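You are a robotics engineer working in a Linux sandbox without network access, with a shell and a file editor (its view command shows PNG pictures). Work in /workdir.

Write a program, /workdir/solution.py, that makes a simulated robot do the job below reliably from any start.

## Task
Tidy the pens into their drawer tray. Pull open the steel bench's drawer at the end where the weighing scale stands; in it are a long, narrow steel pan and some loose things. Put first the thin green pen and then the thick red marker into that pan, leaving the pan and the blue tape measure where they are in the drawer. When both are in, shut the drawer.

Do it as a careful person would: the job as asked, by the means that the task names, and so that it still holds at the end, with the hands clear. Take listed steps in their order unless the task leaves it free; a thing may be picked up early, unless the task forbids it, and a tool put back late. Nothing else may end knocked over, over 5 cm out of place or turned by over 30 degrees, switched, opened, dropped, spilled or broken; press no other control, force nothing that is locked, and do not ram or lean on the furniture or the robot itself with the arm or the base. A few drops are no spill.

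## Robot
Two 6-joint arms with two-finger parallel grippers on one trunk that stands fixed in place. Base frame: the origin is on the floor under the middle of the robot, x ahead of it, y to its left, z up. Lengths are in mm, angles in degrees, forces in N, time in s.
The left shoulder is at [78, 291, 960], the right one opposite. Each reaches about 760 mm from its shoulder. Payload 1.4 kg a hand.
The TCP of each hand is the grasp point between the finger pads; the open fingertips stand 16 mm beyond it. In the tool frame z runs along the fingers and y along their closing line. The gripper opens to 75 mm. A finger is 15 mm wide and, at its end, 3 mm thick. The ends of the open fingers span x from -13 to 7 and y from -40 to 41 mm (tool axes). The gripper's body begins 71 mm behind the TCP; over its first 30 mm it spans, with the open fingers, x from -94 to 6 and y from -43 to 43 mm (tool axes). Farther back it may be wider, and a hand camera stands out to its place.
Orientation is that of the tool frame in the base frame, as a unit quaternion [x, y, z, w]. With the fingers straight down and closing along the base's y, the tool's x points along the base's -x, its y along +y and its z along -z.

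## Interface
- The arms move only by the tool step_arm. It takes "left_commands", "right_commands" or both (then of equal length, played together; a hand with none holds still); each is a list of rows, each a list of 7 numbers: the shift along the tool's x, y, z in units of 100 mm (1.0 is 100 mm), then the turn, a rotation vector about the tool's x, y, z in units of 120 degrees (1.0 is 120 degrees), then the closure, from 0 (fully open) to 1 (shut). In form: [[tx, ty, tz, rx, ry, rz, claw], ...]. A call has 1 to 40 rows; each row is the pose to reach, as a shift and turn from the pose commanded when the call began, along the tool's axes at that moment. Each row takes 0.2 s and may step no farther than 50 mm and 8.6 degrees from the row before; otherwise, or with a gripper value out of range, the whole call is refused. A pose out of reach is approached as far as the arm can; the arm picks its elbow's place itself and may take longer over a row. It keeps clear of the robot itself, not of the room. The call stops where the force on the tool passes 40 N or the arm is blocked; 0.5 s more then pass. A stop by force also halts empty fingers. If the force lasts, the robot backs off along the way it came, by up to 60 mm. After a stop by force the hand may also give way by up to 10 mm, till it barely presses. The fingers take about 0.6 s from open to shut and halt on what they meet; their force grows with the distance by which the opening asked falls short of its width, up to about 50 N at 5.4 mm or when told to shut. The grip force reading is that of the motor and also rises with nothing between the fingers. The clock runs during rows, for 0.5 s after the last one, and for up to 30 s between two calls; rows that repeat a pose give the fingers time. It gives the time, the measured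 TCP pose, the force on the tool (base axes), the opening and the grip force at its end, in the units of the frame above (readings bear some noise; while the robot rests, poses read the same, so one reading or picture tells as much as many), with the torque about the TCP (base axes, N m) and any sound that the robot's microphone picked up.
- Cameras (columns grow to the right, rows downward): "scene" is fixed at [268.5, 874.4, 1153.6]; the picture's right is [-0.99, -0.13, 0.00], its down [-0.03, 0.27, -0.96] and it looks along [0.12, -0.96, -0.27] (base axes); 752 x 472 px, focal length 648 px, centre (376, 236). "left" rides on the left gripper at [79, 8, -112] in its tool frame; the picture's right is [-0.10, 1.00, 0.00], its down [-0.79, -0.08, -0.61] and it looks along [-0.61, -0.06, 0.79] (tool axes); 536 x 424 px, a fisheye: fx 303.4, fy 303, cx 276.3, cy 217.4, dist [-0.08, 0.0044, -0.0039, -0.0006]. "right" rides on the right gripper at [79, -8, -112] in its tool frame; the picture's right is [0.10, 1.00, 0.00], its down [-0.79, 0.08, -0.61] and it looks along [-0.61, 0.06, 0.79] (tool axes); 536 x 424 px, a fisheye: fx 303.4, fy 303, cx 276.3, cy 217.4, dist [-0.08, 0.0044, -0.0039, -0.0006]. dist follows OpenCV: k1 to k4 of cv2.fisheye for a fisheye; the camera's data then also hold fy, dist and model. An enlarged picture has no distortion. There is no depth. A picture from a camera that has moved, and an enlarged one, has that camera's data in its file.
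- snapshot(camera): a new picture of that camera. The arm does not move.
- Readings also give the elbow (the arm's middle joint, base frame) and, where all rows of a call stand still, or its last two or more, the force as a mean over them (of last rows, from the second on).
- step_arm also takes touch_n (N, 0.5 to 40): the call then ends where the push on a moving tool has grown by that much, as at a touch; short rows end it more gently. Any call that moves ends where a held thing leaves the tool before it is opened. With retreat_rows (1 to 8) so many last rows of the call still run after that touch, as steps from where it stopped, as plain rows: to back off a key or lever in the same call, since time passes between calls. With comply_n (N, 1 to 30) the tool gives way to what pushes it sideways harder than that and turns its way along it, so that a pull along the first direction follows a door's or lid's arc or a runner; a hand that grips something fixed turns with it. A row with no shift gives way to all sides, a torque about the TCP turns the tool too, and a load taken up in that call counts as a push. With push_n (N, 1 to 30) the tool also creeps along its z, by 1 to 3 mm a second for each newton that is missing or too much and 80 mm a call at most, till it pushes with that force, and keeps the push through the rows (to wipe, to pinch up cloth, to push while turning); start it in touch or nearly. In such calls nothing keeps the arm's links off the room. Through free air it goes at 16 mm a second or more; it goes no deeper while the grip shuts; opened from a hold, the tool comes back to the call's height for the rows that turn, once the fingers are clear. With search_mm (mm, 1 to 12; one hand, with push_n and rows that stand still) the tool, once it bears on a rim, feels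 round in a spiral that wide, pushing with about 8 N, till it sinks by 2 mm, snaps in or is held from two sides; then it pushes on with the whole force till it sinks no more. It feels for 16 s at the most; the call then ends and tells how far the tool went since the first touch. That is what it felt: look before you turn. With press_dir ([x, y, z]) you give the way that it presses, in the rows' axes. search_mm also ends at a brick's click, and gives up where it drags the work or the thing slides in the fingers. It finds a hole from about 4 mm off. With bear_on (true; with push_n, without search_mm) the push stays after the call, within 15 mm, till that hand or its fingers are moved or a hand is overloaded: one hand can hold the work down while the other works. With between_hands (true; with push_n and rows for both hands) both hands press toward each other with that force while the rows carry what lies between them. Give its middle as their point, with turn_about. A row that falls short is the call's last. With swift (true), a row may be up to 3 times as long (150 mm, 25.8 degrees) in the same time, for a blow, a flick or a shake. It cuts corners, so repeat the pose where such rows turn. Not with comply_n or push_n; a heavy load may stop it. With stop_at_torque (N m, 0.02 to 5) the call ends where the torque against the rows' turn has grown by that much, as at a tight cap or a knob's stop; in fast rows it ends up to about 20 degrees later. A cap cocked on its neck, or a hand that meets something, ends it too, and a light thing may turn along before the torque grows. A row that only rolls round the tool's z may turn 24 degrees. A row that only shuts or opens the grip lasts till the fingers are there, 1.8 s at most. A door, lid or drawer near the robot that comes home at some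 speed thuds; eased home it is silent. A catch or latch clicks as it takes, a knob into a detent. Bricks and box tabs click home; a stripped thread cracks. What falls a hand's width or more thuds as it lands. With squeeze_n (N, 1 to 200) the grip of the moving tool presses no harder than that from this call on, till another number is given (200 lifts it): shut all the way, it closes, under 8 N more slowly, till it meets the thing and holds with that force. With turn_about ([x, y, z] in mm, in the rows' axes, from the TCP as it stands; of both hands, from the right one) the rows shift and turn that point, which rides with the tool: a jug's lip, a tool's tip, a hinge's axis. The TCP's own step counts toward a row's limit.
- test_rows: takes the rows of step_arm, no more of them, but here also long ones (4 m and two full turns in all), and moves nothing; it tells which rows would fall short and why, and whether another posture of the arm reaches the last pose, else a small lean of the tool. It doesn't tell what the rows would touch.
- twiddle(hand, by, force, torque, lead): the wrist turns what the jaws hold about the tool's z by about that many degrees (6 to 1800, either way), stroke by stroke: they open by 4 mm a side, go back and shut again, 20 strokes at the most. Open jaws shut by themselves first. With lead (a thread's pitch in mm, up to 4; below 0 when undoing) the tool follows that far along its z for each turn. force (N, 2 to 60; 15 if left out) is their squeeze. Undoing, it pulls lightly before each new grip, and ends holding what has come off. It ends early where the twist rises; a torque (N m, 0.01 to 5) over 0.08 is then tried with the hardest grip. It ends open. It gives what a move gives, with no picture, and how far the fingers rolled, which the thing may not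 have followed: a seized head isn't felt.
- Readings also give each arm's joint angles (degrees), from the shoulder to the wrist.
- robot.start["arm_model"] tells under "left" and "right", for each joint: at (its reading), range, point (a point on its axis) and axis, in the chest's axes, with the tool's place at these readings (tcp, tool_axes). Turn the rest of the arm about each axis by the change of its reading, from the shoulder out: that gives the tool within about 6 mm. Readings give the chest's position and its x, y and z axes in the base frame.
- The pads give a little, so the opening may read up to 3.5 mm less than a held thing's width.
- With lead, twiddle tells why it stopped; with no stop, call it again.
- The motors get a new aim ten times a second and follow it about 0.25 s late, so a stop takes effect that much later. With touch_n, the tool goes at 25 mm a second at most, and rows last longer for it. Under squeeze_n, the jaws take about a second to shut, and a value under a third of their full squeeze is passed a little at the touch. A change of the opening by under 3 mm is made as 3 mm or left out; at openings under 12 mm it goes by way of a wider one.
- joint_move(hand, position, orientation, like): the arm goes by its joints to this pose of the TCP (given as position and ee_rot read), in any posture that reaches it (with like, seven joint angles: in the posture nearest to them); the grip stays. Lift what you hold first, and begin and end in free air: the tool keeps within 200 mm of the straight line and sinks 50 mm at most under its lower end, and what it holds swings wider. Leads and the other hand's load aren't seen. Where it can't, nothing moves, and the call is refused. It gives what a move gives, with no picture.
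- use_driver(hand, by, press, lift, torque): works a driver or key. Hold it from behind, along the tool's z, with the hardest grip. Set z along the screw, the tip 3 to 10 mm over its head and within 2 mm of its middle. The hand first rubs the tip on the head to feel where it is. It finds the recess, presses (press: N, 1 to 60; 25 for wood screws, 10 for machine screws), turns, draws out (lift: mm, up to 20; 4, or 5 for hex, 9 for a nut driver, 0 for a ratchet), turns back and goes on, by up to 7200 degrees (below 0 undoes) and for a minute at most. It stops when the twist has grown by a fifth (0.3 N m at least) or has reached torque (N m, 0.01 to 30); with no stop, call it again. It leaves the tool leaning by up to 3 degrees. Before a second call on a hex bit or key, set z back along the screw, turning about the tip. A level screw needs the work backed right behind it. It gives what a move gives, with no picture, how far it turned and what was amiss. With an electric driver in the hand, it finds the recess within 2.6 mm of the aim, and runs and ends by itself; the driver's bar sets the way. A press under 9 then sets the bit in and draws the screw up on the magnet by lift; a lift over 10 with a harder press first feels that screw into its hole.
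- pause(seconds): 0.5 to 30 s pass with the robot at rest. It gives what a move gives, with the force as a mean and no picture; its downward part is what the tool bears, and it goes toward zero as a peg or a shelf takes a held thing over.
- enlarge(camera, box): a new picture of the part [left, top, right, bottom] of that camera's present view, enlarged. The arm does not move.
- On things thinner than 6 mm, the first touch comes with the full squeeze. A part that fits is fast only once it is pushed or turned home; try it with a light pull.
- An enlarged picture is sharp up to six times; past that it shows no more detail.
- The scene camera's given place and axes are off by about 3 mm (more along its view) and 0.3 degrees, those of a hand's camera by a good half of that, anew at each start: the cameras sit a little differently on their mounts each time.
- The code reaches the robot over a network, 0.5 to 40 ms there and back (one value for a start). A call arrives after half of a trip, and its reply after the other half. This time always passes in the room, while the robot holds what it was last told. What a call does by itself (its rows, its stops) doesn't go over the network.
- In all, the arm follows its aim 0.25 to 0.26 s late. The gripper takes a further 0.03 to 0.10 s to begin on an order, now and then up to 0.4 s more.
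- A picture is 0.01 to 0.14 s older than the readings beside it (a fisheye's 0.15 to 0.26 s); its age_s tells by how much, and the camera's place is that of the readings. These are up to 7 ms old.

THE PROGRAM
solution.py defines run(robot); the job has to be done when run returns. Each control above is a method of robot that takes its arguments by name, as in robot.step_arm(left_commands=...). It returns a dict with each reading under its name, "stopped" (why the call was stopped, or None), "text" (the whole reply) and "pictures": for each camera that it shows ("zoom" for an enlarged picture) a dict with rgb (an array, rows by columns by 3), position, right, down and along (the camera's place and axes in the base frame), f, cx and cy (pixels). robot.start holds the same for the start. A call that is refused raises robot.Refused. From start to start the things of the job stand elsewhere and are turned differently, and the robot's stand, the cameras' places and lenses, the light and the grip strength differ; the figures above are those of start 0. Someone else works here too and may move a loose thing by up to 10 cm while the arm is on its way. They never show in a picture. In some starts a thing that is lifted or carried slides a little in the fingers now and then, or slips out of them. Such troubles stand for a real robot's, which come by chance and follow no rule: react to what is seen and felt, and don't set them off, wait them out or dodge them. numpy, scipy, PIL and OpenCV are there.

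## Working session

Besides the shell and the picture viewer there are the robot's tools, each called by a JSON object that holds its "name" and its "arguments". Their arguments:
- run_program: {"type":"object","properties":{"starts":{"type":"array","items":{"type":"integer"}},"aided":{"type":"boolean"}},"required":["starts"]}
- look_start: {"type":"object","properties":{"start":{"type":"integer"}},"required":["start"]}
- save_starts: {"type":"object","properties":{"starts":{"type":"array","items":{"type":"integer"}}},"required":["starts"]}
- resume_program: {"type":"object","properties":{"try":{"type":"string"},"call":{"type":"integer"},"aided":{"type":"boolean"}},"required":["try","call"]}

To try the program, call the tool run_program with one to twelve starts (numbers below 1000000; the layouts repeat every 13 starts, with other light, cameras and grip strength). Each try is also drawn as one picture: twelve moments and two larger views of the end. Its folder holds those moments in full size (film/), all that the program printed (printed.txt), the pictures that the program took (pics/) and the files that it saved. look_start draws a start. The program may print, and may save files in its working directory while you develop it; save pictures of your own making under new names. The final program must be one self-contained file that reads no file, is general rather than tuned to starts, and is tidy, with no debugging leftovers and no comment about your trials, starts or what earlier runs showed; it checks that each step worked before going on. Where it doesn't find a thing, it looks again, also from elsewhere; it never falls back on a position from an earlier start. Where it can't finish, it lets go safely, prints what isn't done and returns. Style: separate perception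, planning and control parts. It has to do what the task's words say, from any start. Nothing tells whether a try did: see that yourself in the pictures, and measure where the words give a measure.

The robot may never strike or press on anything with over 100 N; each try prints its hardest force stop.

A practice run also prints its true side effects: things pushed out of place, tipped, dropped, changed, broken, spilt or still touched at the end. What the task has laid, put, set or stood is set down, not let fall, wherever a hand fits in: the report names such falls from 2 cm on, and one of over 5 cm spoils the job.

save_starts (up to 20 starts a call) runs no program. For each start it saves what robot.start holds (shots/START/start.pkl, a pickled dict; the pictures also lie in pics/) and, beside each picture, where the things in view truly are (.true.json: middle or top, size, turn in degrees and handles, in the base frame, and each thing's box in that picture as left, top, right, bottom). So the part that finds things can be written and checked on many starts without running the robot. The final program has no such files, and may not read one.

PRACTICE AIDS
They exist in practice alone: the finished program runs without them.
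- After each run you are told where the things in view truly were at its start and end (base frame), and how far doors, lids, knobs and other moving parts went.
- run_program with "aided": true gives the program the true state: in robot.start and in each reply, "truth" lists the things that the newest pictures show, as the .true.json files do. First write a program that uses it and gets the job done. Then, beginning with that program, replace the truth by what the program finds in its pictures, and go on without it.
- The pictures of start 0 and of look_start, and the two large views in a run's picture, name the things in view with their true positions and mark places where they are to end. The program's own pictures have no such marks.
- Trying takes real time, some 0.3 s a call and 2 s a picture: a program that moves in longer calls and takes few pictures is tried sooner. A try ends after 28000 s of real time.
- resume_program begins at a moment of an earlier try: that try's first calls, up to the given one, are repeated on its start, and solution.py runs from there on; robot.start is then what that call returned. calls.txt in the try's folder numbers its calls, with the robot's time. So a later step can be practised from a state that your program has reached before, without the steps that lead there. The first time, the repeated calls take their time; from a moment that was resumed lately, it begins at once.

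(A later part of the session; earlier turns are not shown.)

{"name": "run_program", "arguments": {"starts": [130,131,132,133,134,135,136,137], "aided": true}}

```text
start 130: the program ran to its end; ended at 238 s after 113 calls; force stops 0; side effects: pen was dropped, not set down; marker was dropped, not set down; pen was let fall 11 cm into its place; marker pen was let fall 9 cm into its place; picture: runs/014_start130/film.png
truly, at the start (base frame, mm): tool drawer middle [816.0, 0.0, 771.0], slid to 0.0 (shut 0.0, open 380.0)
truly, at the end (base frame, mm): tool drawer middle [816.0, 0.0, 771.0], slid to -0.0 (shut 0.0, open 380.0); pen middle [809.0, -49.0, 744.0], turned -56.0 degrees; small steel pan middle [790.0, -100.0, 767.0], turned -90.0 degrees; marker pen middle [751.0, -64.0, 747.0], turned -89.0 degrees
truly, parts that move: tool drawer slides from 0 (shut) to 380 (open) mm: 0 at the start, 0 to 380 on the way, -0 at the end; bucket handle turns from 93 (shut) to -93 (open) degrees: 93 at the start, 93 to 93 on the way, 93 at the end
Setback: lost on purpose
Setback: lost on purpose
Done.

start 131: the program ran to its end; ended at 216 s after 102 calls; force stops 0; side effects: pen was dropped, not set down; marker was dropped, not set down; pen was let fall 11 cm into its place; marker pen was let fall 9 cm into its place; picture: runs/014_start131/film.png
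truly, at the start (base frame, mm): tool drawer middle [816.0, -50.0, 771.0], slid to 0.0 (shut 0.0, open 380.0)
truly, at the end (base frame, mm): tool drawer middle [816.0, -50.0, 771.0], slid to -0.0 (shut 0.0, open 380.0); pen middle [848.0, -70.0, 744.0], turned -76.0 degrees; small steel pan middle [838.0, -111.0, 767.0], turned -72.0 degrees; marker pen middle [820.0, -99.0, 748.0], turned -76.0 degrees
truly, parts that move: tool drawer slides from 0 (shut) to 380 (open) mm: 0 at the start, 0 to 380 on the way, -0 at the end; bucket handle turns from 93 (shut) to -93 (open) degrees: 93 at the start, 93 to 93 on the way, 93 at the end
Setback: lost on purpose
Setback: lost on purpose
Done.

start 132: the program ran to its end; ended at 236 s after 111 calls; force stops 0; side effects: pen was dropped, not set down; marker was dropped, not set down; pen was let fall 10 cm into its place; marker pen was let fall 11 cm into its place; picture: runs/014_start132/film.png
truly, at the start (base frame, mm): tool drawer middle [866.0, -50.0, 771.0], slid to 0.0 (shut 0.0, open 380.0)
truly, at the end (base frame, mm): tool drawer middle [866.0, -50.0, 771.0], slid to -0.0 (shut 0.0, open 380.0); pen middle [933.0, -93.0, 744.0], turned 110.0 degrees; small steel pan middle [957.0, -132.0, 767.0], turned -84.0 degrees; marker pen middle [914.0, -120.0, 748.0], turned -80.0 degrees
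truly, parts that move: tool drawer slides from 0 (shut) to 380 (open) mm: 0 at the start, 0 to 380 on the way, -0 at the end; bucket handle turns from 93 (shut) to -93 (open) degrees: 93 at the start, 93 to 93 on the way, 93 at the end
Setback: lost on purpose
Setback: lost on purpose
Done.

start 133: the program ran to its end; ended at 198 s after 97 calls; force stops 0; side effects: pen was dropped, not set down; marker was dropped, not set down; pen was let fall 11 cm into its place; marker pen was let fall 11 cm into its place; picture: runs/014_start133/film.png
truly, at the start (base frame, mm): tool drawer middle [816.0, -50.0, 771.0], slid to 0.0 (shut 0.0, open 380.0)
truly, at the end (base frame, mm): tool drawer middle [816.0, -50.0, 771.0], slid to -0.0 (shut 0.0, open 380.0)
truly, parts that move: tool drawer slides from 0 (shut) to 380 (open) mm: 0 at the start, 0 to 380 on the way, -0 at the end; bucket handle turns from 93 (shut) to -93 (open) degrees: 93 at the start, 93 to 93 on the way, 93 at the end
Setback: lost on purpose
Setback: lost on purpose
Done.

start 134: the program ran to its end; ended at 247 s after 116 calls; force stops 0; side effects: marker was dropped, not set down; marker pen was let fall 12 cm into its place; picture: runs/014_start134/film.png
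truly, at the start (base frame, mm): tool drawer middle [866.0, -50.0, 771.0], slid to 0.0 (shut 0.0, open 380.0)
truly, at the end (base frame, mm): tool drawer middle [866.0, -50.0, 771.0], slid to -0.0 (shut 0.0, open 380.0); pen middle [855.0, -156.0, 743.0], turned -91.0 degrees; small steel pan middle [840.0, -157.0, 767.0], turned -90.0 degrees; marker pen middle [811.0, -132.0, 749.0], turned -71.0 degrees
truly, parts that move: tool drawer slides from 0 (shut) to 380 (open) mm: 0 at the start, 0 to 380 on the way, -0 at the end; bucket handle turns from 93 (shut) to -93 (open) degrees: 93 at the start, 93 to 93 on the way, 93 at the end
Setback: the left arm stopped (stopped in row 4 (left hand): the held thing left the tool; the commanded pose 
Setback: lost on purpose
Done.

start 135: the program ran to its end; ended at 212 s after 97 calls; force stops 0; side effects: pen was dropped, not set down; marker was dropped, not set down; pen was let fall 11 cm into its place; marker pen was let fall 9 cm into its place; picture: runs/014_start135/film.png
truly, at the start (base frame, mm): tool drawer middle [816.0, -100.0, 771.0], slid to 0.0 (shut 0.0, open 380.0)
truly, at the end (base frame, mm): tool drawer middle [816.0, -100.0, 771.0], slid to -0.0 (shut 0.0, open 380.0); pen middle [783.0, -153.0, 743.0], turned 65.0 degrees; small steel pan middle [771.0, -180.0, 767.0], turned -90.0 degrees; marker pen middle [744.0, -139.0, 749.0], turned 90.0 degrees
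truly, parts that move: tool drawer slides from 0 (shut) to 380 (open) mm: 0 at the start, 0 to 380 on the way, -0 at the end; bucket handle turns from 93 (shut) to -93 (open) degrees: 93 at the start, 93 to 93 on the way, 93 at the end
Setback: lost on purpose
Setback: lost on purpose
Done.

start 136: the program ran to its end; ended at 328 s after 149 calls; force stops 0; side effects: marker was dropped, not set down; marker pen was let fall 9 cm into its place; picture: runs/014_start136/film.png
truly, at the start (base frame, mm): tool drawer middle [816.0, -50.0, 771.0], slid to 0.0 (shut 0.0, open 380.0)
truly, at the end (base frame, mm): tool drawer middle [816.0, -50.0, 771.0], slid to -0.0 (shut 0.0, open 380.0); small steel pan middle [845.0, -179.0, 767.0], turned 2.0 degrees
truly, parts that move: tool drawer slides from 0 (shut) to 380 (open) mm: 0 at the start, 0 to 380 on the way, -0 at the end; bucket handle turns from 93 (shut) to -93 (open) degrees: 93 at the start, 93 to 93 on the way, 93 at the end
Setback: lost on purpose
Setback: the green pen is not where it was
Setback: lost on purpose
Done.

start 137: the program ran to its end; ended at 283 s after 138 calls; force stops 0; side effects: none; picture: runs/014_start137/film.png
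truly, at the start (base frame, mm): tool drawer middle [866.0, -100.0, 771.0], slid to 0.0 (shut 0.0, open 380.0)
truly, at the end (base frame, mm): tool drawer middle [866.0, -100.0, 771.0], slid to -0.0 (shut 0.0, open 380.0); pen middle [882.0, -239.0, 744.0], turned 3.0 degrees; small steel pan middle [879.0, -255.0, 767.0], turned 179.0 degrees; marker pen middle [874.0, -277.0, 748.0], turned 3.0 degrees
truly, parts that move: tool drawer slides from 0 (shut) to 380 (open) mm: 0 at the start, 0 to 380 on the way, -0 at the end; bucket handle turns from 93 (shut) to -93 (open) degrees: 93 at the start, 93 to 93 on the way, 93 at the end
Setback: lost on purpose
Setback: lost on purpose
Done.
```

```bash
cd /workdir && wc -l src/*.py && cat src/g_job.py
```

```text
  146 src/a_head.py
  160 src/b_model.py
  329 src/c_view.py
  334 src/d_filter.py
  315 src/e_plan.py
  113 src/f_control.py
  337 src/g_job.py
 1734 total
# ======================================================================================
# The job
# ======================================================================================

class DrawerWork:
    """Finds the drawer, pulls it out and pushes it shut, all with the right hand."""

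    SIDE = "right"
    NEAREST_HANDLE = 345.0      # the hand cannot hold the handle nearer to the trunk
    LEAST_OPENING = 280.0       # will do if the drawer comes no further
    HANDLE_GAP = 44.0
    CLEARANCE, NEAR_END = 20.0, 13.0

    def __init__(self, pilot):
        self.pilot, self.body = pilot, pilot.body

    def open(self):
        """Pulls by the handle as far as the hand can hold that, and the rest from behind the front."""
        if self.pilot.locator.opening < 20:
            self._find()
        if self._way_by_handle() > 70:
            try:
                self._take_handle()
                self._pull(self._way_by_handle())
            finally:
                self._leave_handle()
        if self._way_by_handle() > 70:
            raise Setback("the drawer does not come out")
        locator, before = self.pilot.locator, self.pilot.locator.opening
        if self._slide(DRAW_OUT) and locator.opening > TRAVEL - self.NEAR_END:
            locator.drawer_is_at(TRAVEL)
        elif not self.LEAST_OPENING < locator.opening < before + 10:
            raise Setback("the drawer is not as far out as it goes")

    def shut(self):
        self.pilot.make_way_for(self.SIDE)
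        if not self._slide(PUSH_HOME) or self.pilot.locator.opening > self.NEAR_END:
            raise Setback("the drawer is not home")

    def _find(self):
        self.pilot.make_way_for(self.SIDE)
        self.body.set_gap(self.SIDE, 0.0)
        views = [self.body.view("scene")]
        for reading in front_viewpoints():
            self.pilot.travel_in_base(self.SIDE, reading)
            views.insert(0, self.body.view(self.SIDE))
            locator = find_drawer(self.pilot.arms, views)
            if locator:
                self.pilot.locator = locator
                return
        raise Setback("the drawer is not to be seen")

    def _way_by_handle(self):
        return self.pilot.locator.handle[0] - self.NEAREST_HANDLE

    def _take_handle(self):
        self.body.set_gap(self.SIDE, self.HANDLE_GAP)
        self.pilot.travel(self.SIDE, handle_pose(110))
        self.pilot.look(self.SIDE)
        self.pilot.go(self.SIDE, handle_pose(50))
        if self.pilot.look(self.SIDE)[1].handle_share < 0.35:
            raise Setback("the handle is not where it seemed to be")
        self.pilot.go(self.SIDE, handle_pose(), 10)
        self.pilot.look(self.SIDE)
        self.pilot.go(self.SIDE, handle_pose(), 10)
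        self.body.set_gap(self.SIDE, 0.0, squeeze_n=200)
        if not HANDLE_RADIUS < self.body.gap(self.SIDE) < 3 * HANDLE_RADIUS:
            raise Setback("the fingers missed the handle")

    def _pull(self, distance):
        """Pulls, takes the strain off the soft arm, lets go and looks how far the drawer came."""
        start, doubt = self.pilot.tool(self.SIDE), 25.0
        try:
            came = -self.pilot.shift(self.SIDE, -distance * AHEAD, 10)[0]
            self.pilot.shift(self.SIDE, np.clip(distance - came, 0, 40) * AHEAD, 8)
            doubt = 3.0 if self.body.gap(self.SIDE) > HANDLE_RADIUS else doubt
        finally:
            self.pilot.locator.drawer_moved(start.at[0] - self.pilot.tool(self.SIDE).at[0], doubt)
        self.body.set_gap(self.SIDE, self.HANDLE_GAP)
        self.pilot.look(self.SIDE)

    def _leave_handle(self):
        self.body.set_gap(self.SIDE, self.HANDLE_GAP)
        if is_near(self.pilot.tool(self.SIDE), handle_pose(), 40, 30):
            self.pilot.shift(self.SIDE, -25 * handle_pose().axes[:, 2], 15)
            self.pilot.shift(self.SIDE, 90 * UP, 25)

    def _slide(self, stroke):
        """Sets the fingers on the front, makes the stroke and looks; tells whether the drawer met its stop."""
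        ready = stroke.poses(-self.CLEARANCE, self.pilot.locator.handle[0])
        self.body.set_gap(self.SIDE, 0.0)
        self.pilot.travel(self.SIDE, ready.shifted(-70 * ready.axes[:, 2]))
        self.pilot.look(self.SIDE)
        self.pilot.go(self.SIDE, ready, 15, within=4)
        try:
            return self._press_on(stroke)
        finally:
            self.pilot.shift(self.SIDE, -70 * self.pilot.tool(self.SIDE).axes[:, 2], 20)
            self.pilot.locator.drawer_moved(0.0, 5.0)
            self.pilot.look(self.SIDE)

    def _press_on(self, stroke):
        """The soft arm trails its aim, so the aim goes on by the way that is left, till the drawer stands."""
        locator, lead, way_left = self.pilot.locator, -self.CLEARANCE, TRAVEL

        def aim_at(goal, pace):
            self.pilot.follow(self.SIDE, stroke.poses(np.linspace(lead, goal, 25), locator.handle[0]), pace)

        try:
            for short, pace in [(20, 10), (5, 5)] + [(0, 3)] * 20:
                way_left = stroke.way * (locator.opening - stroke.end)
                goal = max(lead, 0) + max(way_left - max(short, stroke.gentle), stroke.step)
                try:
                    aim_at(goal, pace)
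                finally:
                    went = max(stroke.lead(self.pilot.tool(self.SIDE)), 0)
                    locator.drawer_moved(-stroke.way * went, 0.02 * went)
                    lead = goal - went
                stands = went < stroke.step / 2 and abs(self.body.force(self.SIDE)[0]) >= stroke.force
                if stands and way_left < self.NEAR_END:
                    return True
            return False
        except Stopped:
            return way_left < self.NEAR_END
        finally:
            aim_at(-self.CLEARANCE, 10)


class PenWork:
    """Finds what is in the open drawer and moves the pens into the pan."""

    SQUEEZE, PRESS = 25.0, 4.0     # PRESS is how far below the floor the soft arm is aimed

    def __init__(self, pilot):
        self.pilot, self.body, self.contents = pilot, pilot.body, pilot.contents
        self.side = "right"
        self.unsure = set(PENS)
        self.located = set()       # the hands whose true pose a wide view has told

    def tidy(self, kinds):
        """Brings the first of these pens that is not in the pan there, till the pictures show all in it."""
        for _ in range(len(kinds) + 2):
            self._survey()
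            outside = [kind for kind in kinds if not self.contents.lies_in_pan(self.contents.pens[kind])]
            if not outside:
                return
            self._move_into_pan(outside[0])
        raise Setback("a pen does not stay in the pan")

    def _use(self, side):
        self.pilot.make_way_for(side)
        self.side = side

    def _note(self, view, kinds):
        """Takes the poses of these pens from a view where it shows them well; gives the sightings."""
        colours, sightings = Colours(view, self.contents.pan), {}
        tape = find_tape(colours)
        if tape is not None and (self.contents.tape is None or np.linalg.norm(tape - self.contents.tape) > 55):
            self.contents.tape = tape
        for kind in kinds:
            known = self.contents.pens.get(kind)
            sighting = sightings[kind] = find_pen(kind, colours, known)
            if sighting.score > 0.66 or (sighting.score > 0.36 and known is not None and (
                    is_near(sighting.pose, known, 15, 15)
                    or (self.contents.lies_in_pan(known) and self.contents.lies_in_pan(sighting.pose)))):
                self.contents.pens[kind] = sighting.pose
                self.unsure.discard(kind)
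        return sightings

    def _overview(self, side, index, grip=None):
        self.pilot.travel(side, self.pilot.planner.viewpoint(side, index), grip)
        view, fit = self.pilot.look(side)
        if fit.share > 0.6:
            self.located.add(side)
        return view

    def _survey(self, needed_hand=None):
        """Looks from one viewpoint after another, as long as the pan, a pen or that hand's pose is in doubt."""
        sides = sorted(SIDES, key=lambda side: side != self.side)
        views, sightings = [], []
        for first, side, second in product((0, 2), sides, (0, 1)):
            if self.contents.pan is not None and not self.unsure and (side != needed_hand or side in self.located):
                continue
            self._use(side)
            self.body.set_gap(side, 0.0 if second else FULL_GAP)
            views.append(self._overview(side, first + second))
            pan = find_pan(views, self.contents.pan)
            if len(views) > 1 and pan.score > 24 and fixes_pan(pan):
                self.contents.pan_is_at(pan.pose)
            if self.contents.pan is not None:
                sightings += [self._note(view, PENS) for view in views[len(sightings):]]
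        if self.contents.pan is None:
            raise Setback("the pan is not to be seen")
        for kind in list(self.unsure):
            best = max((seen[kind] for seen in sightings), key=lambda sighting: sighting.score)
            if best.score < 0.35:
                raise Setback(f"the {kind.name} is not to be seen")
            self.contents.pens[kind] = best.pose
            self.unsure.discard(kind)

    def _move_into_pan(self, kind):
        grip = self.pilot.planner.grip(kind)
        if grip.side not in self.located:
            self._survey(grip.side)
            grip = self.pilot.planner.grip(kind)
        self._use(grip.side)
        self.body.set_gap(grip.side, grip.gap)
        self.pilot.travel(grip.side, grip.tool(HOVER))
        self._aim(grip)
        try:
            self._pick_up(grip)
            self._lay_down(self._carry(grip))
        except Setback:
            self.unsure.add(kind)
            self._put_back(grip)
            raise
        self.unsure.update(PENS)
        self._note(self.pilot.look(grip.side)[0], PENS)
        self.unsure -= {other for other in PENS
                        if other is not kind and not self.contents.lies_in_pan(self.contents.pens[other])}

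    def _aim(self, grip):
        """Looks at the pen from above the grip, and moves the grip to where it is seen."""
        kind = grip.kind
        sighting = self._note(self.pilot.look(grip.side)[0], [kind])[kind]
        if sighting.score < 0.36 and sighting.share > 0.6 or not is_near(sighting.pose, self.contents.pens[kind], 15, 15):
            self.unsure.add(kind)
        if kind in self.unsure or not is_near(self.contents.pens[kind], grip.pen, 12, 8):
            raise Setback(f"the {kind.name} is not where it was")
        grip.pen = self.contents.pens[kind]

    def _touch_down(self, visit, press):
        """Lowers the hand till it is there or goes no further, and tells how far above its goal it stands."""
        self.pilot.go(visit.side, visit.tool().shifted(-press * UP), 7)
        miss = self.pilot.tool(visit.side).at - visit.tool().at
        for _ in range(3):
            if miss[2] < 0.5 and np.hypot(*miss[:2]) < 3:
                break
            came = self.pilot.shift(visit.side, -np.r_[miss[:2], np.clip(miss[2] + press / 2, 0, 7)], 4)
            miss += came
            if np.linalg.norm(came) < 1:
                break
        return miss[2]

    def _holds(self, grip):
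        return self.body.closure[grip.side] == 1 and -4.5 < self.body.gap(grip.side) - 2 * grip.kind.radius < 4

    def _pick_up(self, grip):
        side, name = grip.side, grip.kind.name
        self.pilot.go(side, grip.tool(LOW_HOVER), 15)
        self._aim(grip)
        self.pilot.go(side, grip.tool(LOW_HOVER - 8), 8, within=1.5)
        if self._touch_down(grip, self.PRESS) > grip.kind.radius + 4:
            raise Setback(f"the fingers do not get down beside the {name}")
        self.body.set_gap(side, 0.0, squeeze_n=self.SQUEEZE)
        if not self._holds(grip):
            raise Setback(f"the fingers missed the {name}")
        self.pilot.go(side, grip.tool(HOVER), 12)
        if not self._holds(grip):
            raise Setback(f"the {name} slipped out")

    def _carry(self, grip):
        """Brings the pen over the pan, looking whether that still is where it was; gives the place for it."""
        others, sought = [kind for kind in PENS if kind is not grip.kind], False
        for _ in range(4):
            lay, pan, pens = self.pilot.planner.lay(grip), self.contents.pan, dict(self.contents.pens)
            self.pilot.travel(grip.side, lay.tool(HOVER), grip)
            if not self._holds(grip):
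                raise Setback(f"the {grip.kind.name} slipped out")
            view = self.pilot.look(grip.side)[0]
            sighting = find_pan([view], pan)
            if fixes_pan(sighting):
                self.contents.pan_is_at(sighting.pose)
            elif not (sought or sighting.score > 11 and is_near(sighting.pose, pan, 15, 4)):
                self._seek_pan(grip)
                sought = True
                continue
            self._note(view, others)
            if is_near(self.contents.pan, pan, 10, 5) and all(
                    is_near(self.contents.pens[kind], pens[kind], 10, 10) for kind in others):
                lay.pen = self.contents.pan.times(pan.inverse()).times(lay.pen)
                return lay
        raise Setback("the pan's place is not clear")

    def _seek_pan(self, grip):
        views = []
        for index in range(4):
            views.append(self._overview(grip.side, index, grip))
            sighting = find_pan(views)
            if sighting.score > 24 and fixes_pan(sighting):
                self.contents.pan_is_at(sighting.pose)
                return
        raise Setback("the pan is not to be seen")

    def _lay_down(self, lay):
        try:
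            self.pilot.go(lay.side, lay.tool(LOW_HOVER), 12, within=2.5)
            if self._touch_down(lay, self.PRESS / 2) > 14:
                raise Setback(f"the {lay.kind.name} does not get down into the pan")
            self.contents.pens[lay.kind] = pose_of(place_of(lay.pen), PAN_FLOOR + lay.kind.radius)
            self.body.set_gap(lay.side, lay.gap)
        finally:
            self.pilot.go(lay.side, lay.tool(HOVER), 12)

    def _put_back(self, grip):
        """After a setback: lays a pen that is still held where it came from, and brings the hand up."""
        if self._holds(grip):
            if not is_near(self.pilot.tool(grip.side), grip.tool(HOVER / 2), HOVER, 15):
                self.pilot.travel(grip.side, grip.tool(HOVER), grip)
            self.pilot.go(grip.side, grip.tool(), 10)
        self.body.set_gap(grip.side, grip.gap)
        if is_near(self.pilot.tool(grip.side), grip.tool(HOVER / 2), HOVER, 15):
            self.pilot.go(grip.side, grip.tool(HOVER), 12)


def succeeds(step, attempts):
    for _ in range(attempts):
        try:
            step()
            return True
        except Setback as setback:
            print(f"Setback: {setback}")
    return False


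def run(robot):
    pilot = Pilot(robot)
    drawer, pens = DrawerWork(pilot), PenWork(pilot)
    steps = [("open the drawer", drawer.open, 4),
             ("put the green pen in the pan", lambda: pens.tidy([PEN]), 8),
             ("put the red marker in the pan", lambda: pens.tidy([PEN, MARKER]), 8),
             ("shut the drawer", drawer.shut, 3)]
    while steps and succeeds(*steps[0][1:]):
        steps.pop(0)
    for side in SIDES:
        succeeds(lambda: pilot.rest(side), 2)
    print("Not done: " + "; ".join(name for name, *_ in steps) if steps else "Done.")
```

```bash
cd /workdir && cat src/e_plan.py && cat dev/tail_drop.py dev/build.sh
```

```text
# ======================================================================================
# Planning
# ======================================================================================

HOVER, LOW_HOVER = 95.0, 28.0      # how high the hand waits over a grip or a release
RELEASE_PLAY = 11.0                # how much wider than a pen the fingers open to let it go


class Kinematics:
    """Closed-form kinematics of one arm: a yaw joint, three pitch joints, wrist yaw and roll."""

    JOINTS = [0, 1, 3, 4, 5, 6]
    YAW_MOTOR = 65.0      # how far that motor stands out from the wrist's middle

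    def __init__(self, start, side):
        model, chest = start["arm_model"][side], np.array(start["chest position"])
        self.at, self.limits, points, axes = (np.array(model[key])[self.JOINTS]
                                              for key in ("at", "range", "point", "axis"))
        self.base, self.axes = points[0] + chest, unit(axes)
        self.tool = Rot.from_matrix(np.array(model["tool_axes"]).T).as_matrix()
        wrist = points[5] + self.axes[5] * ((points[4] - points[5]) @ self.axes[5])
        self.wrist_in_tool = (wrist - model["tcp"]) @ self.tool
        self.outward = np.cross(self.axes[1], UP)
        chain = np.vstack([points[1:4], wrist]) - points[0]
        planar = np.column_stack([chain @ self.outward, chain[:, 2]])
        links = np.diff(planar, axis=0)
        self.shoulder, self.lengths = planar[0], np.linalg.norm(links, axis=1)
        self.pitches = np.degrees(np.arctan2(links[:, 0], links[:, 1]))

    def orientations(self, joints):
        axes = np.eye(3)
        for axis, change in zip(self.axes, (joints - self.at).T):
            axes = axes @ turn(axis, change)
        return axes @ self.tool

    def _wrist(self, poses):
        wrist = poses.at + poses.axes @ self.wrist_in_tool - self.base
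        return wrist, unit(wrist * [1, 1, 0])

    def _wrist_joints(self, poses):
        """The axes of the wrist's pitch, yaw and roll joints, and the way from the TCP to a point on each."""
        pitch, roll = np.cross(UP, self._wrist(poses)[1]), poses.axes[..., 2]
        yaw = unit(np.cross(roll, pitch))
        offsets = np.stack([self.lengths[2] * np.cross(yaw, pitch), self.YAW_MOTOR * yaw, 0 * roll], axis=-2)
        return np.stack([pitch, yaw, roll], axis=-2), (poses.axes @ self.wrist_in_tool)[..., None, :] + offsets

    def wrist_motors(self, poses):
        """The middles of the wrist's pitch and yaw motors, in tool axes."""
        return self._wrist_joints(poses)[1][..., :2, :] @ poses.axes

    def change_by_wrist(self, poses, angles):
        """The tool's shift and turn when the three wrist joints turn by these small angles."""
        axes, points = self._wrist_joints(poses)
        return angles @ np.concatenate([np.radians(np.cross(points, axes)), axes], axis=-1)

    def inverse(self, poses):
        """Joint angles for an array of poses, and the degrees left to the nearest limit."""
        wrist, outward = self._wrist(poses)
        yaw = np.degrees(np.arctan2(np.cross(self.outward, outward)[:, 2], outward @ self.outward))
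        hand = np.arctan2(np.sum(poses.axes[:, :, 2] * outward, axis=1), poses.axes[:, 2, 2]) % (2 * np.pi)
        upper, fore, last = self.lengths
        ahead = np.hypot(wrist[:, 0], wrist[:, 1]) - last * np.sin(hand) - self.shoulder[0]
        above = wrist[:, 2] - last * np.cos(hand) - self.shoulder[1]
        span = np.hypot(ahead, above)
        bend = np.arccos(np.clip((span ** 2 - upper ** 2 - fore ** 2) / (2 * upper * fore), -1, 1))
        first = np.arctan2(ahead, above) - np.arctan2(fore * np.sin(bend), upper + fore * np.cos(bend))
        pitch = np.degrees(np.column_stack([first, first + bend, hand])) - self.pitches
        rest = transposed(turn(UP, yaw) @ turn(self.axes[1], pitch[:, 2])) @ poses.axes @ self.tool.T
        yaw_axis, roll_axis = self.axes[4:]
        across = np.cross(yaw_axis, roll_axis)
        swing = np.degrees(np.arctan2(rest @ roll_axis @ across, rest @ roll_axis @ roll_axis))
        rolled = transposed(turn(yaw_axis, swing)) @ rest @ yaw_axis
        roll = np.degrees(np.arctan2(-rolled @ across, rolled @ yaw_axis))
        joints = self.at + np.column_stack([yaw * self.axes[0][2], np.diff(pitch, prepend=0.0), swing, roll])
        middle = self.limits.mean(axis=1)
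        joints = middle + wrap(joints - middle)
        spare = np.minimum(joints - self.limits[:, 0], self.limits[:, 1] - joints).min(axis=1)
        return joints, np.minimum(spare, (upper + fore - span) / 2)


def facing_drawer(pitch):
    """Tool axes that point at the drawer's front, this far below level, with one finger over the other."""
    return turn(LEFT, pitch) @ np.column_stack([-LEFT, -UP, AHEAD])


def handle_pose(back=0.0):
    """The hand round the handle's bar, or so far back from there."""
    axes = facing_drawer(42)
    return Pose(np.array([0, -40, HANDLE_HEIGHT]) + (3 - back) * axes[:, 2], axes)


@dataclass(frozen=True)
class Stroke:
    """A move of the drawer to one end of its travel by the shut fingertips, which bear on its front."""
    tips: tuple
    way: int            # along x
    pitches: tuple      # of the hand, with the handle near the robot and far from it
    end: float          # the opening there
    force: float        # with which it is pressed to that end
    gentle: float       # how far before that end the small steps begin
    step: float         # their length

    def poses(self, leads, handle_x):
        """The hand with its fingertips so far beyond where they bear."""
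        shifts = self.way * np.asarray(leads)
        axes = facing_drawer(np.interp(handle_x + shifts, (240, 470), self.pitches))
        return Pose(self.tips + np.multiply.outer(shifts, AHEAD) - FINGERTIP * axes[..., 2], axes)

    def lead(self, tool):
        return self.way * (tool.place(FINGERTIP * UP)[0] - self.tips[0])


DRAW_OUT = Stroke((WALL_FRONT + 6, -170, WALL_TOP - 12), -1, (110, 77), TRAVEL, 0.0, 0.0, 4.0)
PUSH_HOME = Stroke((PANEL_FRONT - 2, -70, HANDLE_HEIGHT + 35), 1, (78, 20), 0.0, 23.0, 11.0, 2.5)


def resting_pose(side):
    """Where an idle hand waits, in the base frame."""
    return Pose(np.array([250.0, 430.0 * SIDES[side], 990.0]), turn(UP, 30 * SIDES[side]) @ FINGERS_DOWN)


def front_viewpoints():
    """Poses of the right hand, in the base frame, whose camera faces the bench from well away."""
    for y, z, pitch in ((-70, 950, 40), (-200, 900, 50), (40, 920, 45)):
        axes = turn(LEFT, -pitch) @ FINGERS_DOWN
        yield Pose(np.array([320, y, z]) - axes @ CAMERA_IN_TOOL, axes)


@dataclass
class Visit:
    """The hand down at a pen: its pose relative to the pen, the fingers' gap and the way up per mm of rise."""
    side: str
    kind: Kind
    pen: Pose
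    hand: Pose
    gap: np.ndarray
    way_up: np.ndarray

    def tool(self, rise=0.0):
        return self.pen.times(self.hand).shifted(rise * self.way_up)

    def held(self):
        """Points along the gripped pen's middle line, in tool axes."""
        reach = self.kind.half_length - self.kind.radius / 2
        return self.hand.inverse().place(np.outer(np.linspace(-1, 1, 7), reach * AHEAD))


def penalty(margin, scale):
    return np.where(margin > 0, np.exp(-np.abs(margin) / scale), 1 - 2 * margin / scale)


def cheapest(cost, ranges, samples, rounds):
    """Minimises a cost over a box of parameters by the cross-entropy method; gives the cost and these."""
    rng, (low, high) = np.random.default_rng(0), np.array(ranges, float).T
    trials = rng.uniform(low, high, (2 * samples, len(low)))
    for _ in range(rounds):
        values = cost(trials)
        elite = trials[np.argsort(values)[:samples // 10]]
        trials = np.clip(rng.normal(elite.mean(axis=0), 1.15 * elite.std(axis=0), (samples, len(low))), low, high)
        trials[:5] = elite[:5]
    return values.min(), elite[0]


class Planner:
    """Chooses grips, places in the pan, viewpoints and routes that the arms reach with room to spare."""

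    BALLS, RADII, SPREAD = hand_balls()
    MOTOR_RADIUS = 42.0
    LAY_RANGES = [(-35, 35), (-42, 42), (-35, 35), (-45, 45), (-8, 8), (0, 1)]

    def __init__(self, arms, locator, contents):
        self.arms, self.locator, self.contents = arms, locator, contents

    def _distance(self, points, ignored):
        """Signed distance from the furniture and the contents, but for the floor and the ignored pen."""
        x, y, z = np.moveaxis(points, -1, 0)
        to_bench = self.locator.opening + BENCH_FRONT - x
        distances = [corner_distance(np.maximum(np.minimum(x - WALL_FRONT, WALL_HALF - np.abs(y)), -10 - x),
                                     z - WALL_TOP),
                     corner_distance(np.abs(x - PANEL_FRONT) - (PANEL_BACK - PANEL_FRONT), z - PANEL_TOP),
                     corner_distance(to_bench, np.maximum(z - BENCH_TOP, BENCH_UNDERSIDE - z)),
                     to_bench + 70]
        if self.contents.pan is not None:
            local = self.contents.pan.local(points)
            slope = (PAN_MOUTH[1] - PAN_BOTTOM[1] + 1) * ramp(PAN_RIM - z, 0, PAN_RIM - PAN_FLOOR)
            wall = np.maximum(outline_distance(local, PAN_OUTSIDE, PAN_CORNER),
                              -outline_distance(local, PAN_MOUTH, PAN_CORNER) - slope)
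            distances.append(corner_distance(wall, z - PAN_RIM))
        if self.contents.tape is not None:
            distances.append(corner_distance(np.hypot(x - self.contents.tape[0], y - self.contents.tape[1])
                                             - TAPE_RADIUS, z - FLOOR - TAPE_HEIGHT))
        distances += [pen_distance(kind, pen, points) + 3
                      for kind, pen in self.contents.pens.items() if kind is not ignored]
        return np.minimum.reduce(distances)

    def _margins(self, side, tools, gap, kind=None, held=None):
        """For each pose: the room round the fingertips, the rest of the hand and a held pen; the joints' spare."""
        readings = self.locator.reading(side, tools)

        def room(centres, radii):
            return self._distance(tools.place(centres), kind) - radii

        hand = room(self.BALLS + np.multiply.outer(gap, self.SPREAD), self.RADII)
        motors = room(self.arms[side].wrist_motors(readings), self.MOTOR_RADIUS)
        tips = self.BALLS[:, 2] > -10
        return np.array([hand[:, tips].min(axis=1), np.hstack([hand[:, ~tips], motors]).min(axis=1),
                         np.full(len(hand), 100.0) if held is None else room(held, kind.radius).min(axis=1),
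                         self.arms[side].inverse(readings)[1]])

    def _visit_cost(self, visit, lowest_held):
        margins = [self._margins(visit.side, visit.tool(rise), visit.gap, visit.kind,
                                 visit.held() if rise >= lowest_held else None) for rise in (0, 30, 60, HOVER)]
        return [6, 9, 6, 9] @ penalty(np.min(margins, axis=0), np.array([[4.5], [6.0], [5.5], [4.0]]))

    @staticmethod
    def _way_up(tool_axes, slant):
        return UP + slant[..., None] * (tool_axes[..., 2] / tool_axes[..., 2:, 2] - UP)

    @staticmethod
    def _grip_ranges(kind):
        steepest = np.degrees(np.arcsin((kind.radius - 2.3) / (kind.radius + 3)))
        return [kind.grip_range, (-25, 36), (-steepest, steepest), (6, 30), (0, 1)]

    def _grip(self, side, kind, flip, numbers):
        """The hand on a pen, fingertips on the floor: so far along, leaning along it and rolled about it."""
        along, lean, roll, play, slant = numbers.T
        axes = turn(UP, flip) @ turn(AHEAD, roll) @ turn(LEFT, lean) @ FINGERS_DOWN
        tips = grid([-8, 7], [-kind.radius - 3, kind.radius + 3], [FINGERTIP])
        depth = ((axes[..., 2, :] @ tips.T).min(axis=-1) + kind.radius) / axes[..., 2, 2]
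        hand = Pose(np.multiply.outer(along, AHEAD) - depth[..., None] * axes[..., 2], axes)
        pen = self.contents.pens[kind]
        return Visit(side, kind, pen, hand, 2 * kind.radius + play, self._way_up(pen.axes @ axes, slant))

    def _grip_cost(self, grip, numbers):
        along, lean, roll, play, _ = numbers.T
        steepest = self._grip_ranges(grip.kind)[2][1]
        off_clip = beside_fingertips(grip.hand.inverse().place([grip.kind.clip * AHEAD])[:, 0])
        return (self._visit_cost(grip, 60) + 5 * penalty(off_clip, 3.0) + 8 * penalty(play / 2, 3.5) + (play / 45) ** 2
                + (along / 45) ** 2 + (lean / 45) ** 2 + 2 * (roll / steepest) ** 4 + (roll / 40) ** 2)

    def _lay(self, grip, flip, numbers):
        """The gripped pen in the pan, so that it or the opened fingers just touch the bottom."""
        along, across, yaw, roll, tilt, slant = numbers.T
        pen = self.contents.pan.times(level_pose(along, across, 0, yaw + flip))
        pen = Pose(pen.at, pen.axes @ turn(LEFT, tilt) @ turn(AHEAD, roll))
        tool, gap = pen.times(grip.hand), 2 * grip.kind.radius + RELEASE_PLAY
        lowest = np.minimum(tool.place(self.BALLS + gap * self.SPREAD)[..., 2].min(axis=-1),
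                            tool.place(grip.held())[..., 2].min(axis=-1) - grip.kind.radius)
        return Visit(grip.side, grip.kind, pen.shifted(np.multiply.outer(PAN_FLOOR - lowest, UP)), grip.hand,
                     gap, self._way_up(tool.axes, slant))

    def _lay_cost(self, lay, numbers):
        along, across, yaw, _, tilt, _ = numbers.T
        drop = lay.pen.at[:, 2] - PAN_FLOOR - lay.kind.radius
        lane = 0 if lay.kind is PENS[-1] else ((np.abs(across) - 22) / 25) ** 2 + (yaw / 20) ** 2
        return self._visit_cost(lay, 0) + (drop / 9) ** 2 + (tilt / 12) ** 2 + (along / 50) ** 2 + lane

    def grip(self, kind):
        """The grip, by either hand, that best allows both taking the pen and laying it in the pan."""
        ranges = self._grip_ranges(kind)

        def cost(choice, numbers):
            (side, flip, lay_flip), (first, second) = choice, np.split(numbers, [len(ranges)], axis=1)
            grips = self._grip(side, kind, flip, first)
            return self._grip_cost(grips, first) + self._lay_cost(self._lay(grips, lay_flip, second), second)

        choice, numbers = self._best(cost, product(SIDES, (0, 180), (0, 180)), ranges + self.LAY_RANGES,
                                     f"take the {kind.name}")
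        return self._grip(choice[0], kind, choice[1], numbers[:len(ranges)])

    def lay(self, grip):
        """The best way to lay the gripped pen in the pan."""
        def cost(flip, numbers):
            return self._lay_cost(self._lay(grip, flip, numbers), numbers)

        return self._lay(grip, *self._best(cost, (0, 180), self.LAY_RANGES, f"lay the {grip.kind.name} in the pan"))

    @staticmethod
    def _best(cost, choices, ranges, purpose):
        """The cheapest choice and its numbers: all are weighed roughly, and the best one thoroughly."""
        choice = min(choices, key=lambda choice: cheapest(partial(cost, choice), ranges, 400, 7)[0])
        value, numbers = cheapest(partial(cost, choice), ranges, 700, 14)
        if value > 40:
            raise Setback(f"there is no room to {purpose}")
        return choice, numbers

    def viewpoint(self, side, index):
        """One of four poses whose camera looks into this side of the drawer: high and, if it can be, upright."""
        x, y, yaw = ((72, 130, 0), (98, 195, -35), (168, 210, -80), (138, 20, 70))[index]
        tilts, heights = grid([0, 6, 12], np.arange(1095, 1010, -5)).T
        axes = turn(UP, yaw * SIDES[side]) @ turn(LEFT, -tilts) @ FINGERS_DOWN
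        eyes = np.array([x, y * SIDES[side], 0]) + np.outer(heights, UP) - np.outer(4 * tilts, AHEAD)
        tools = Pose(eyes - axes @ CAMERA_IN_TOOL, axes)
        return tools[np.argmax(np.minimum(self._margins(side, tools, 0.0)[-1], 5))]

    def route(self, side, start, goal, gap, grip=None):
        """Poses from start to goal: the wrist turns as its joints allow, and the line bows round obstacles."""
        arm, line = self.arms[side], straight(start, goal)
        readings = self.locator.reading(side, line)
        joints = np.linspace(*arm.inverse(readings[[0, -1]])[0], len(line.at))
        axes = self.locator.tool(side, Pose(readings.at, arm.orientations(joints))).axes
        axes[[0, -1]] = start.axes, goal.axes
        swell = np.abs(np.sin(np.linspace(0, np.pi, len(line.at)))) ** 0.7
        load = (grip.kind, grip.held()) if grip else ()

        def bowed(bow):
            return Pose(line.at + np.outer(swell, bow), axes)

        def cost(bow):
            margins = self._margins(side, bowed(bow)[1:-1], gap, *load)
            return 40 * penalty(margins, np.array([[8.0], [8.0], [8.0], [2.0]])).mean() + np.linalg.norm(bow) / 150

        return bowed(min(grid([-50, 0, 50], [-50, 0, 50], [-40, 0, 20, 45, 80, 130]), key=cost))



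# ---- practice only: lose the pen on the way, to test the recovery ----
_rng = np.random.default_rng(int(__import__('time').time() * 1000) % 100000)
_travel0, _dropped = Pilot.travel, set()
def _dropping(p, side, goal, grip=None):
    if grip and grip.kind not in _dropped:
        _dropped.add(grip.kind)
        route = p.planner.route(side, p.tool(side), goal, p.body.gap(side), grip); k = int(_rng.integers(13, 25))
        p.follow(side, route[:k + 1], 20.0); print('DROP', grip.kind.name, k, route[k].at)
        p.body.set_gap(side, 30.0); p.body.set_gap(side, 0.0)
        raise Stopped('lost on purpose')
    return _travel0(p, side, goal, grip)
Pilot.travel = _dropping
#!/bin/sh
cd /workdir; if [ "$1" = final ]; then cat src/*.py > solution.py; else cat src/*.py dev/tail.py > solution.py; fi
python -c "import ast;ast.parse(open('solution.py').read())" && wc -l solution.py
```

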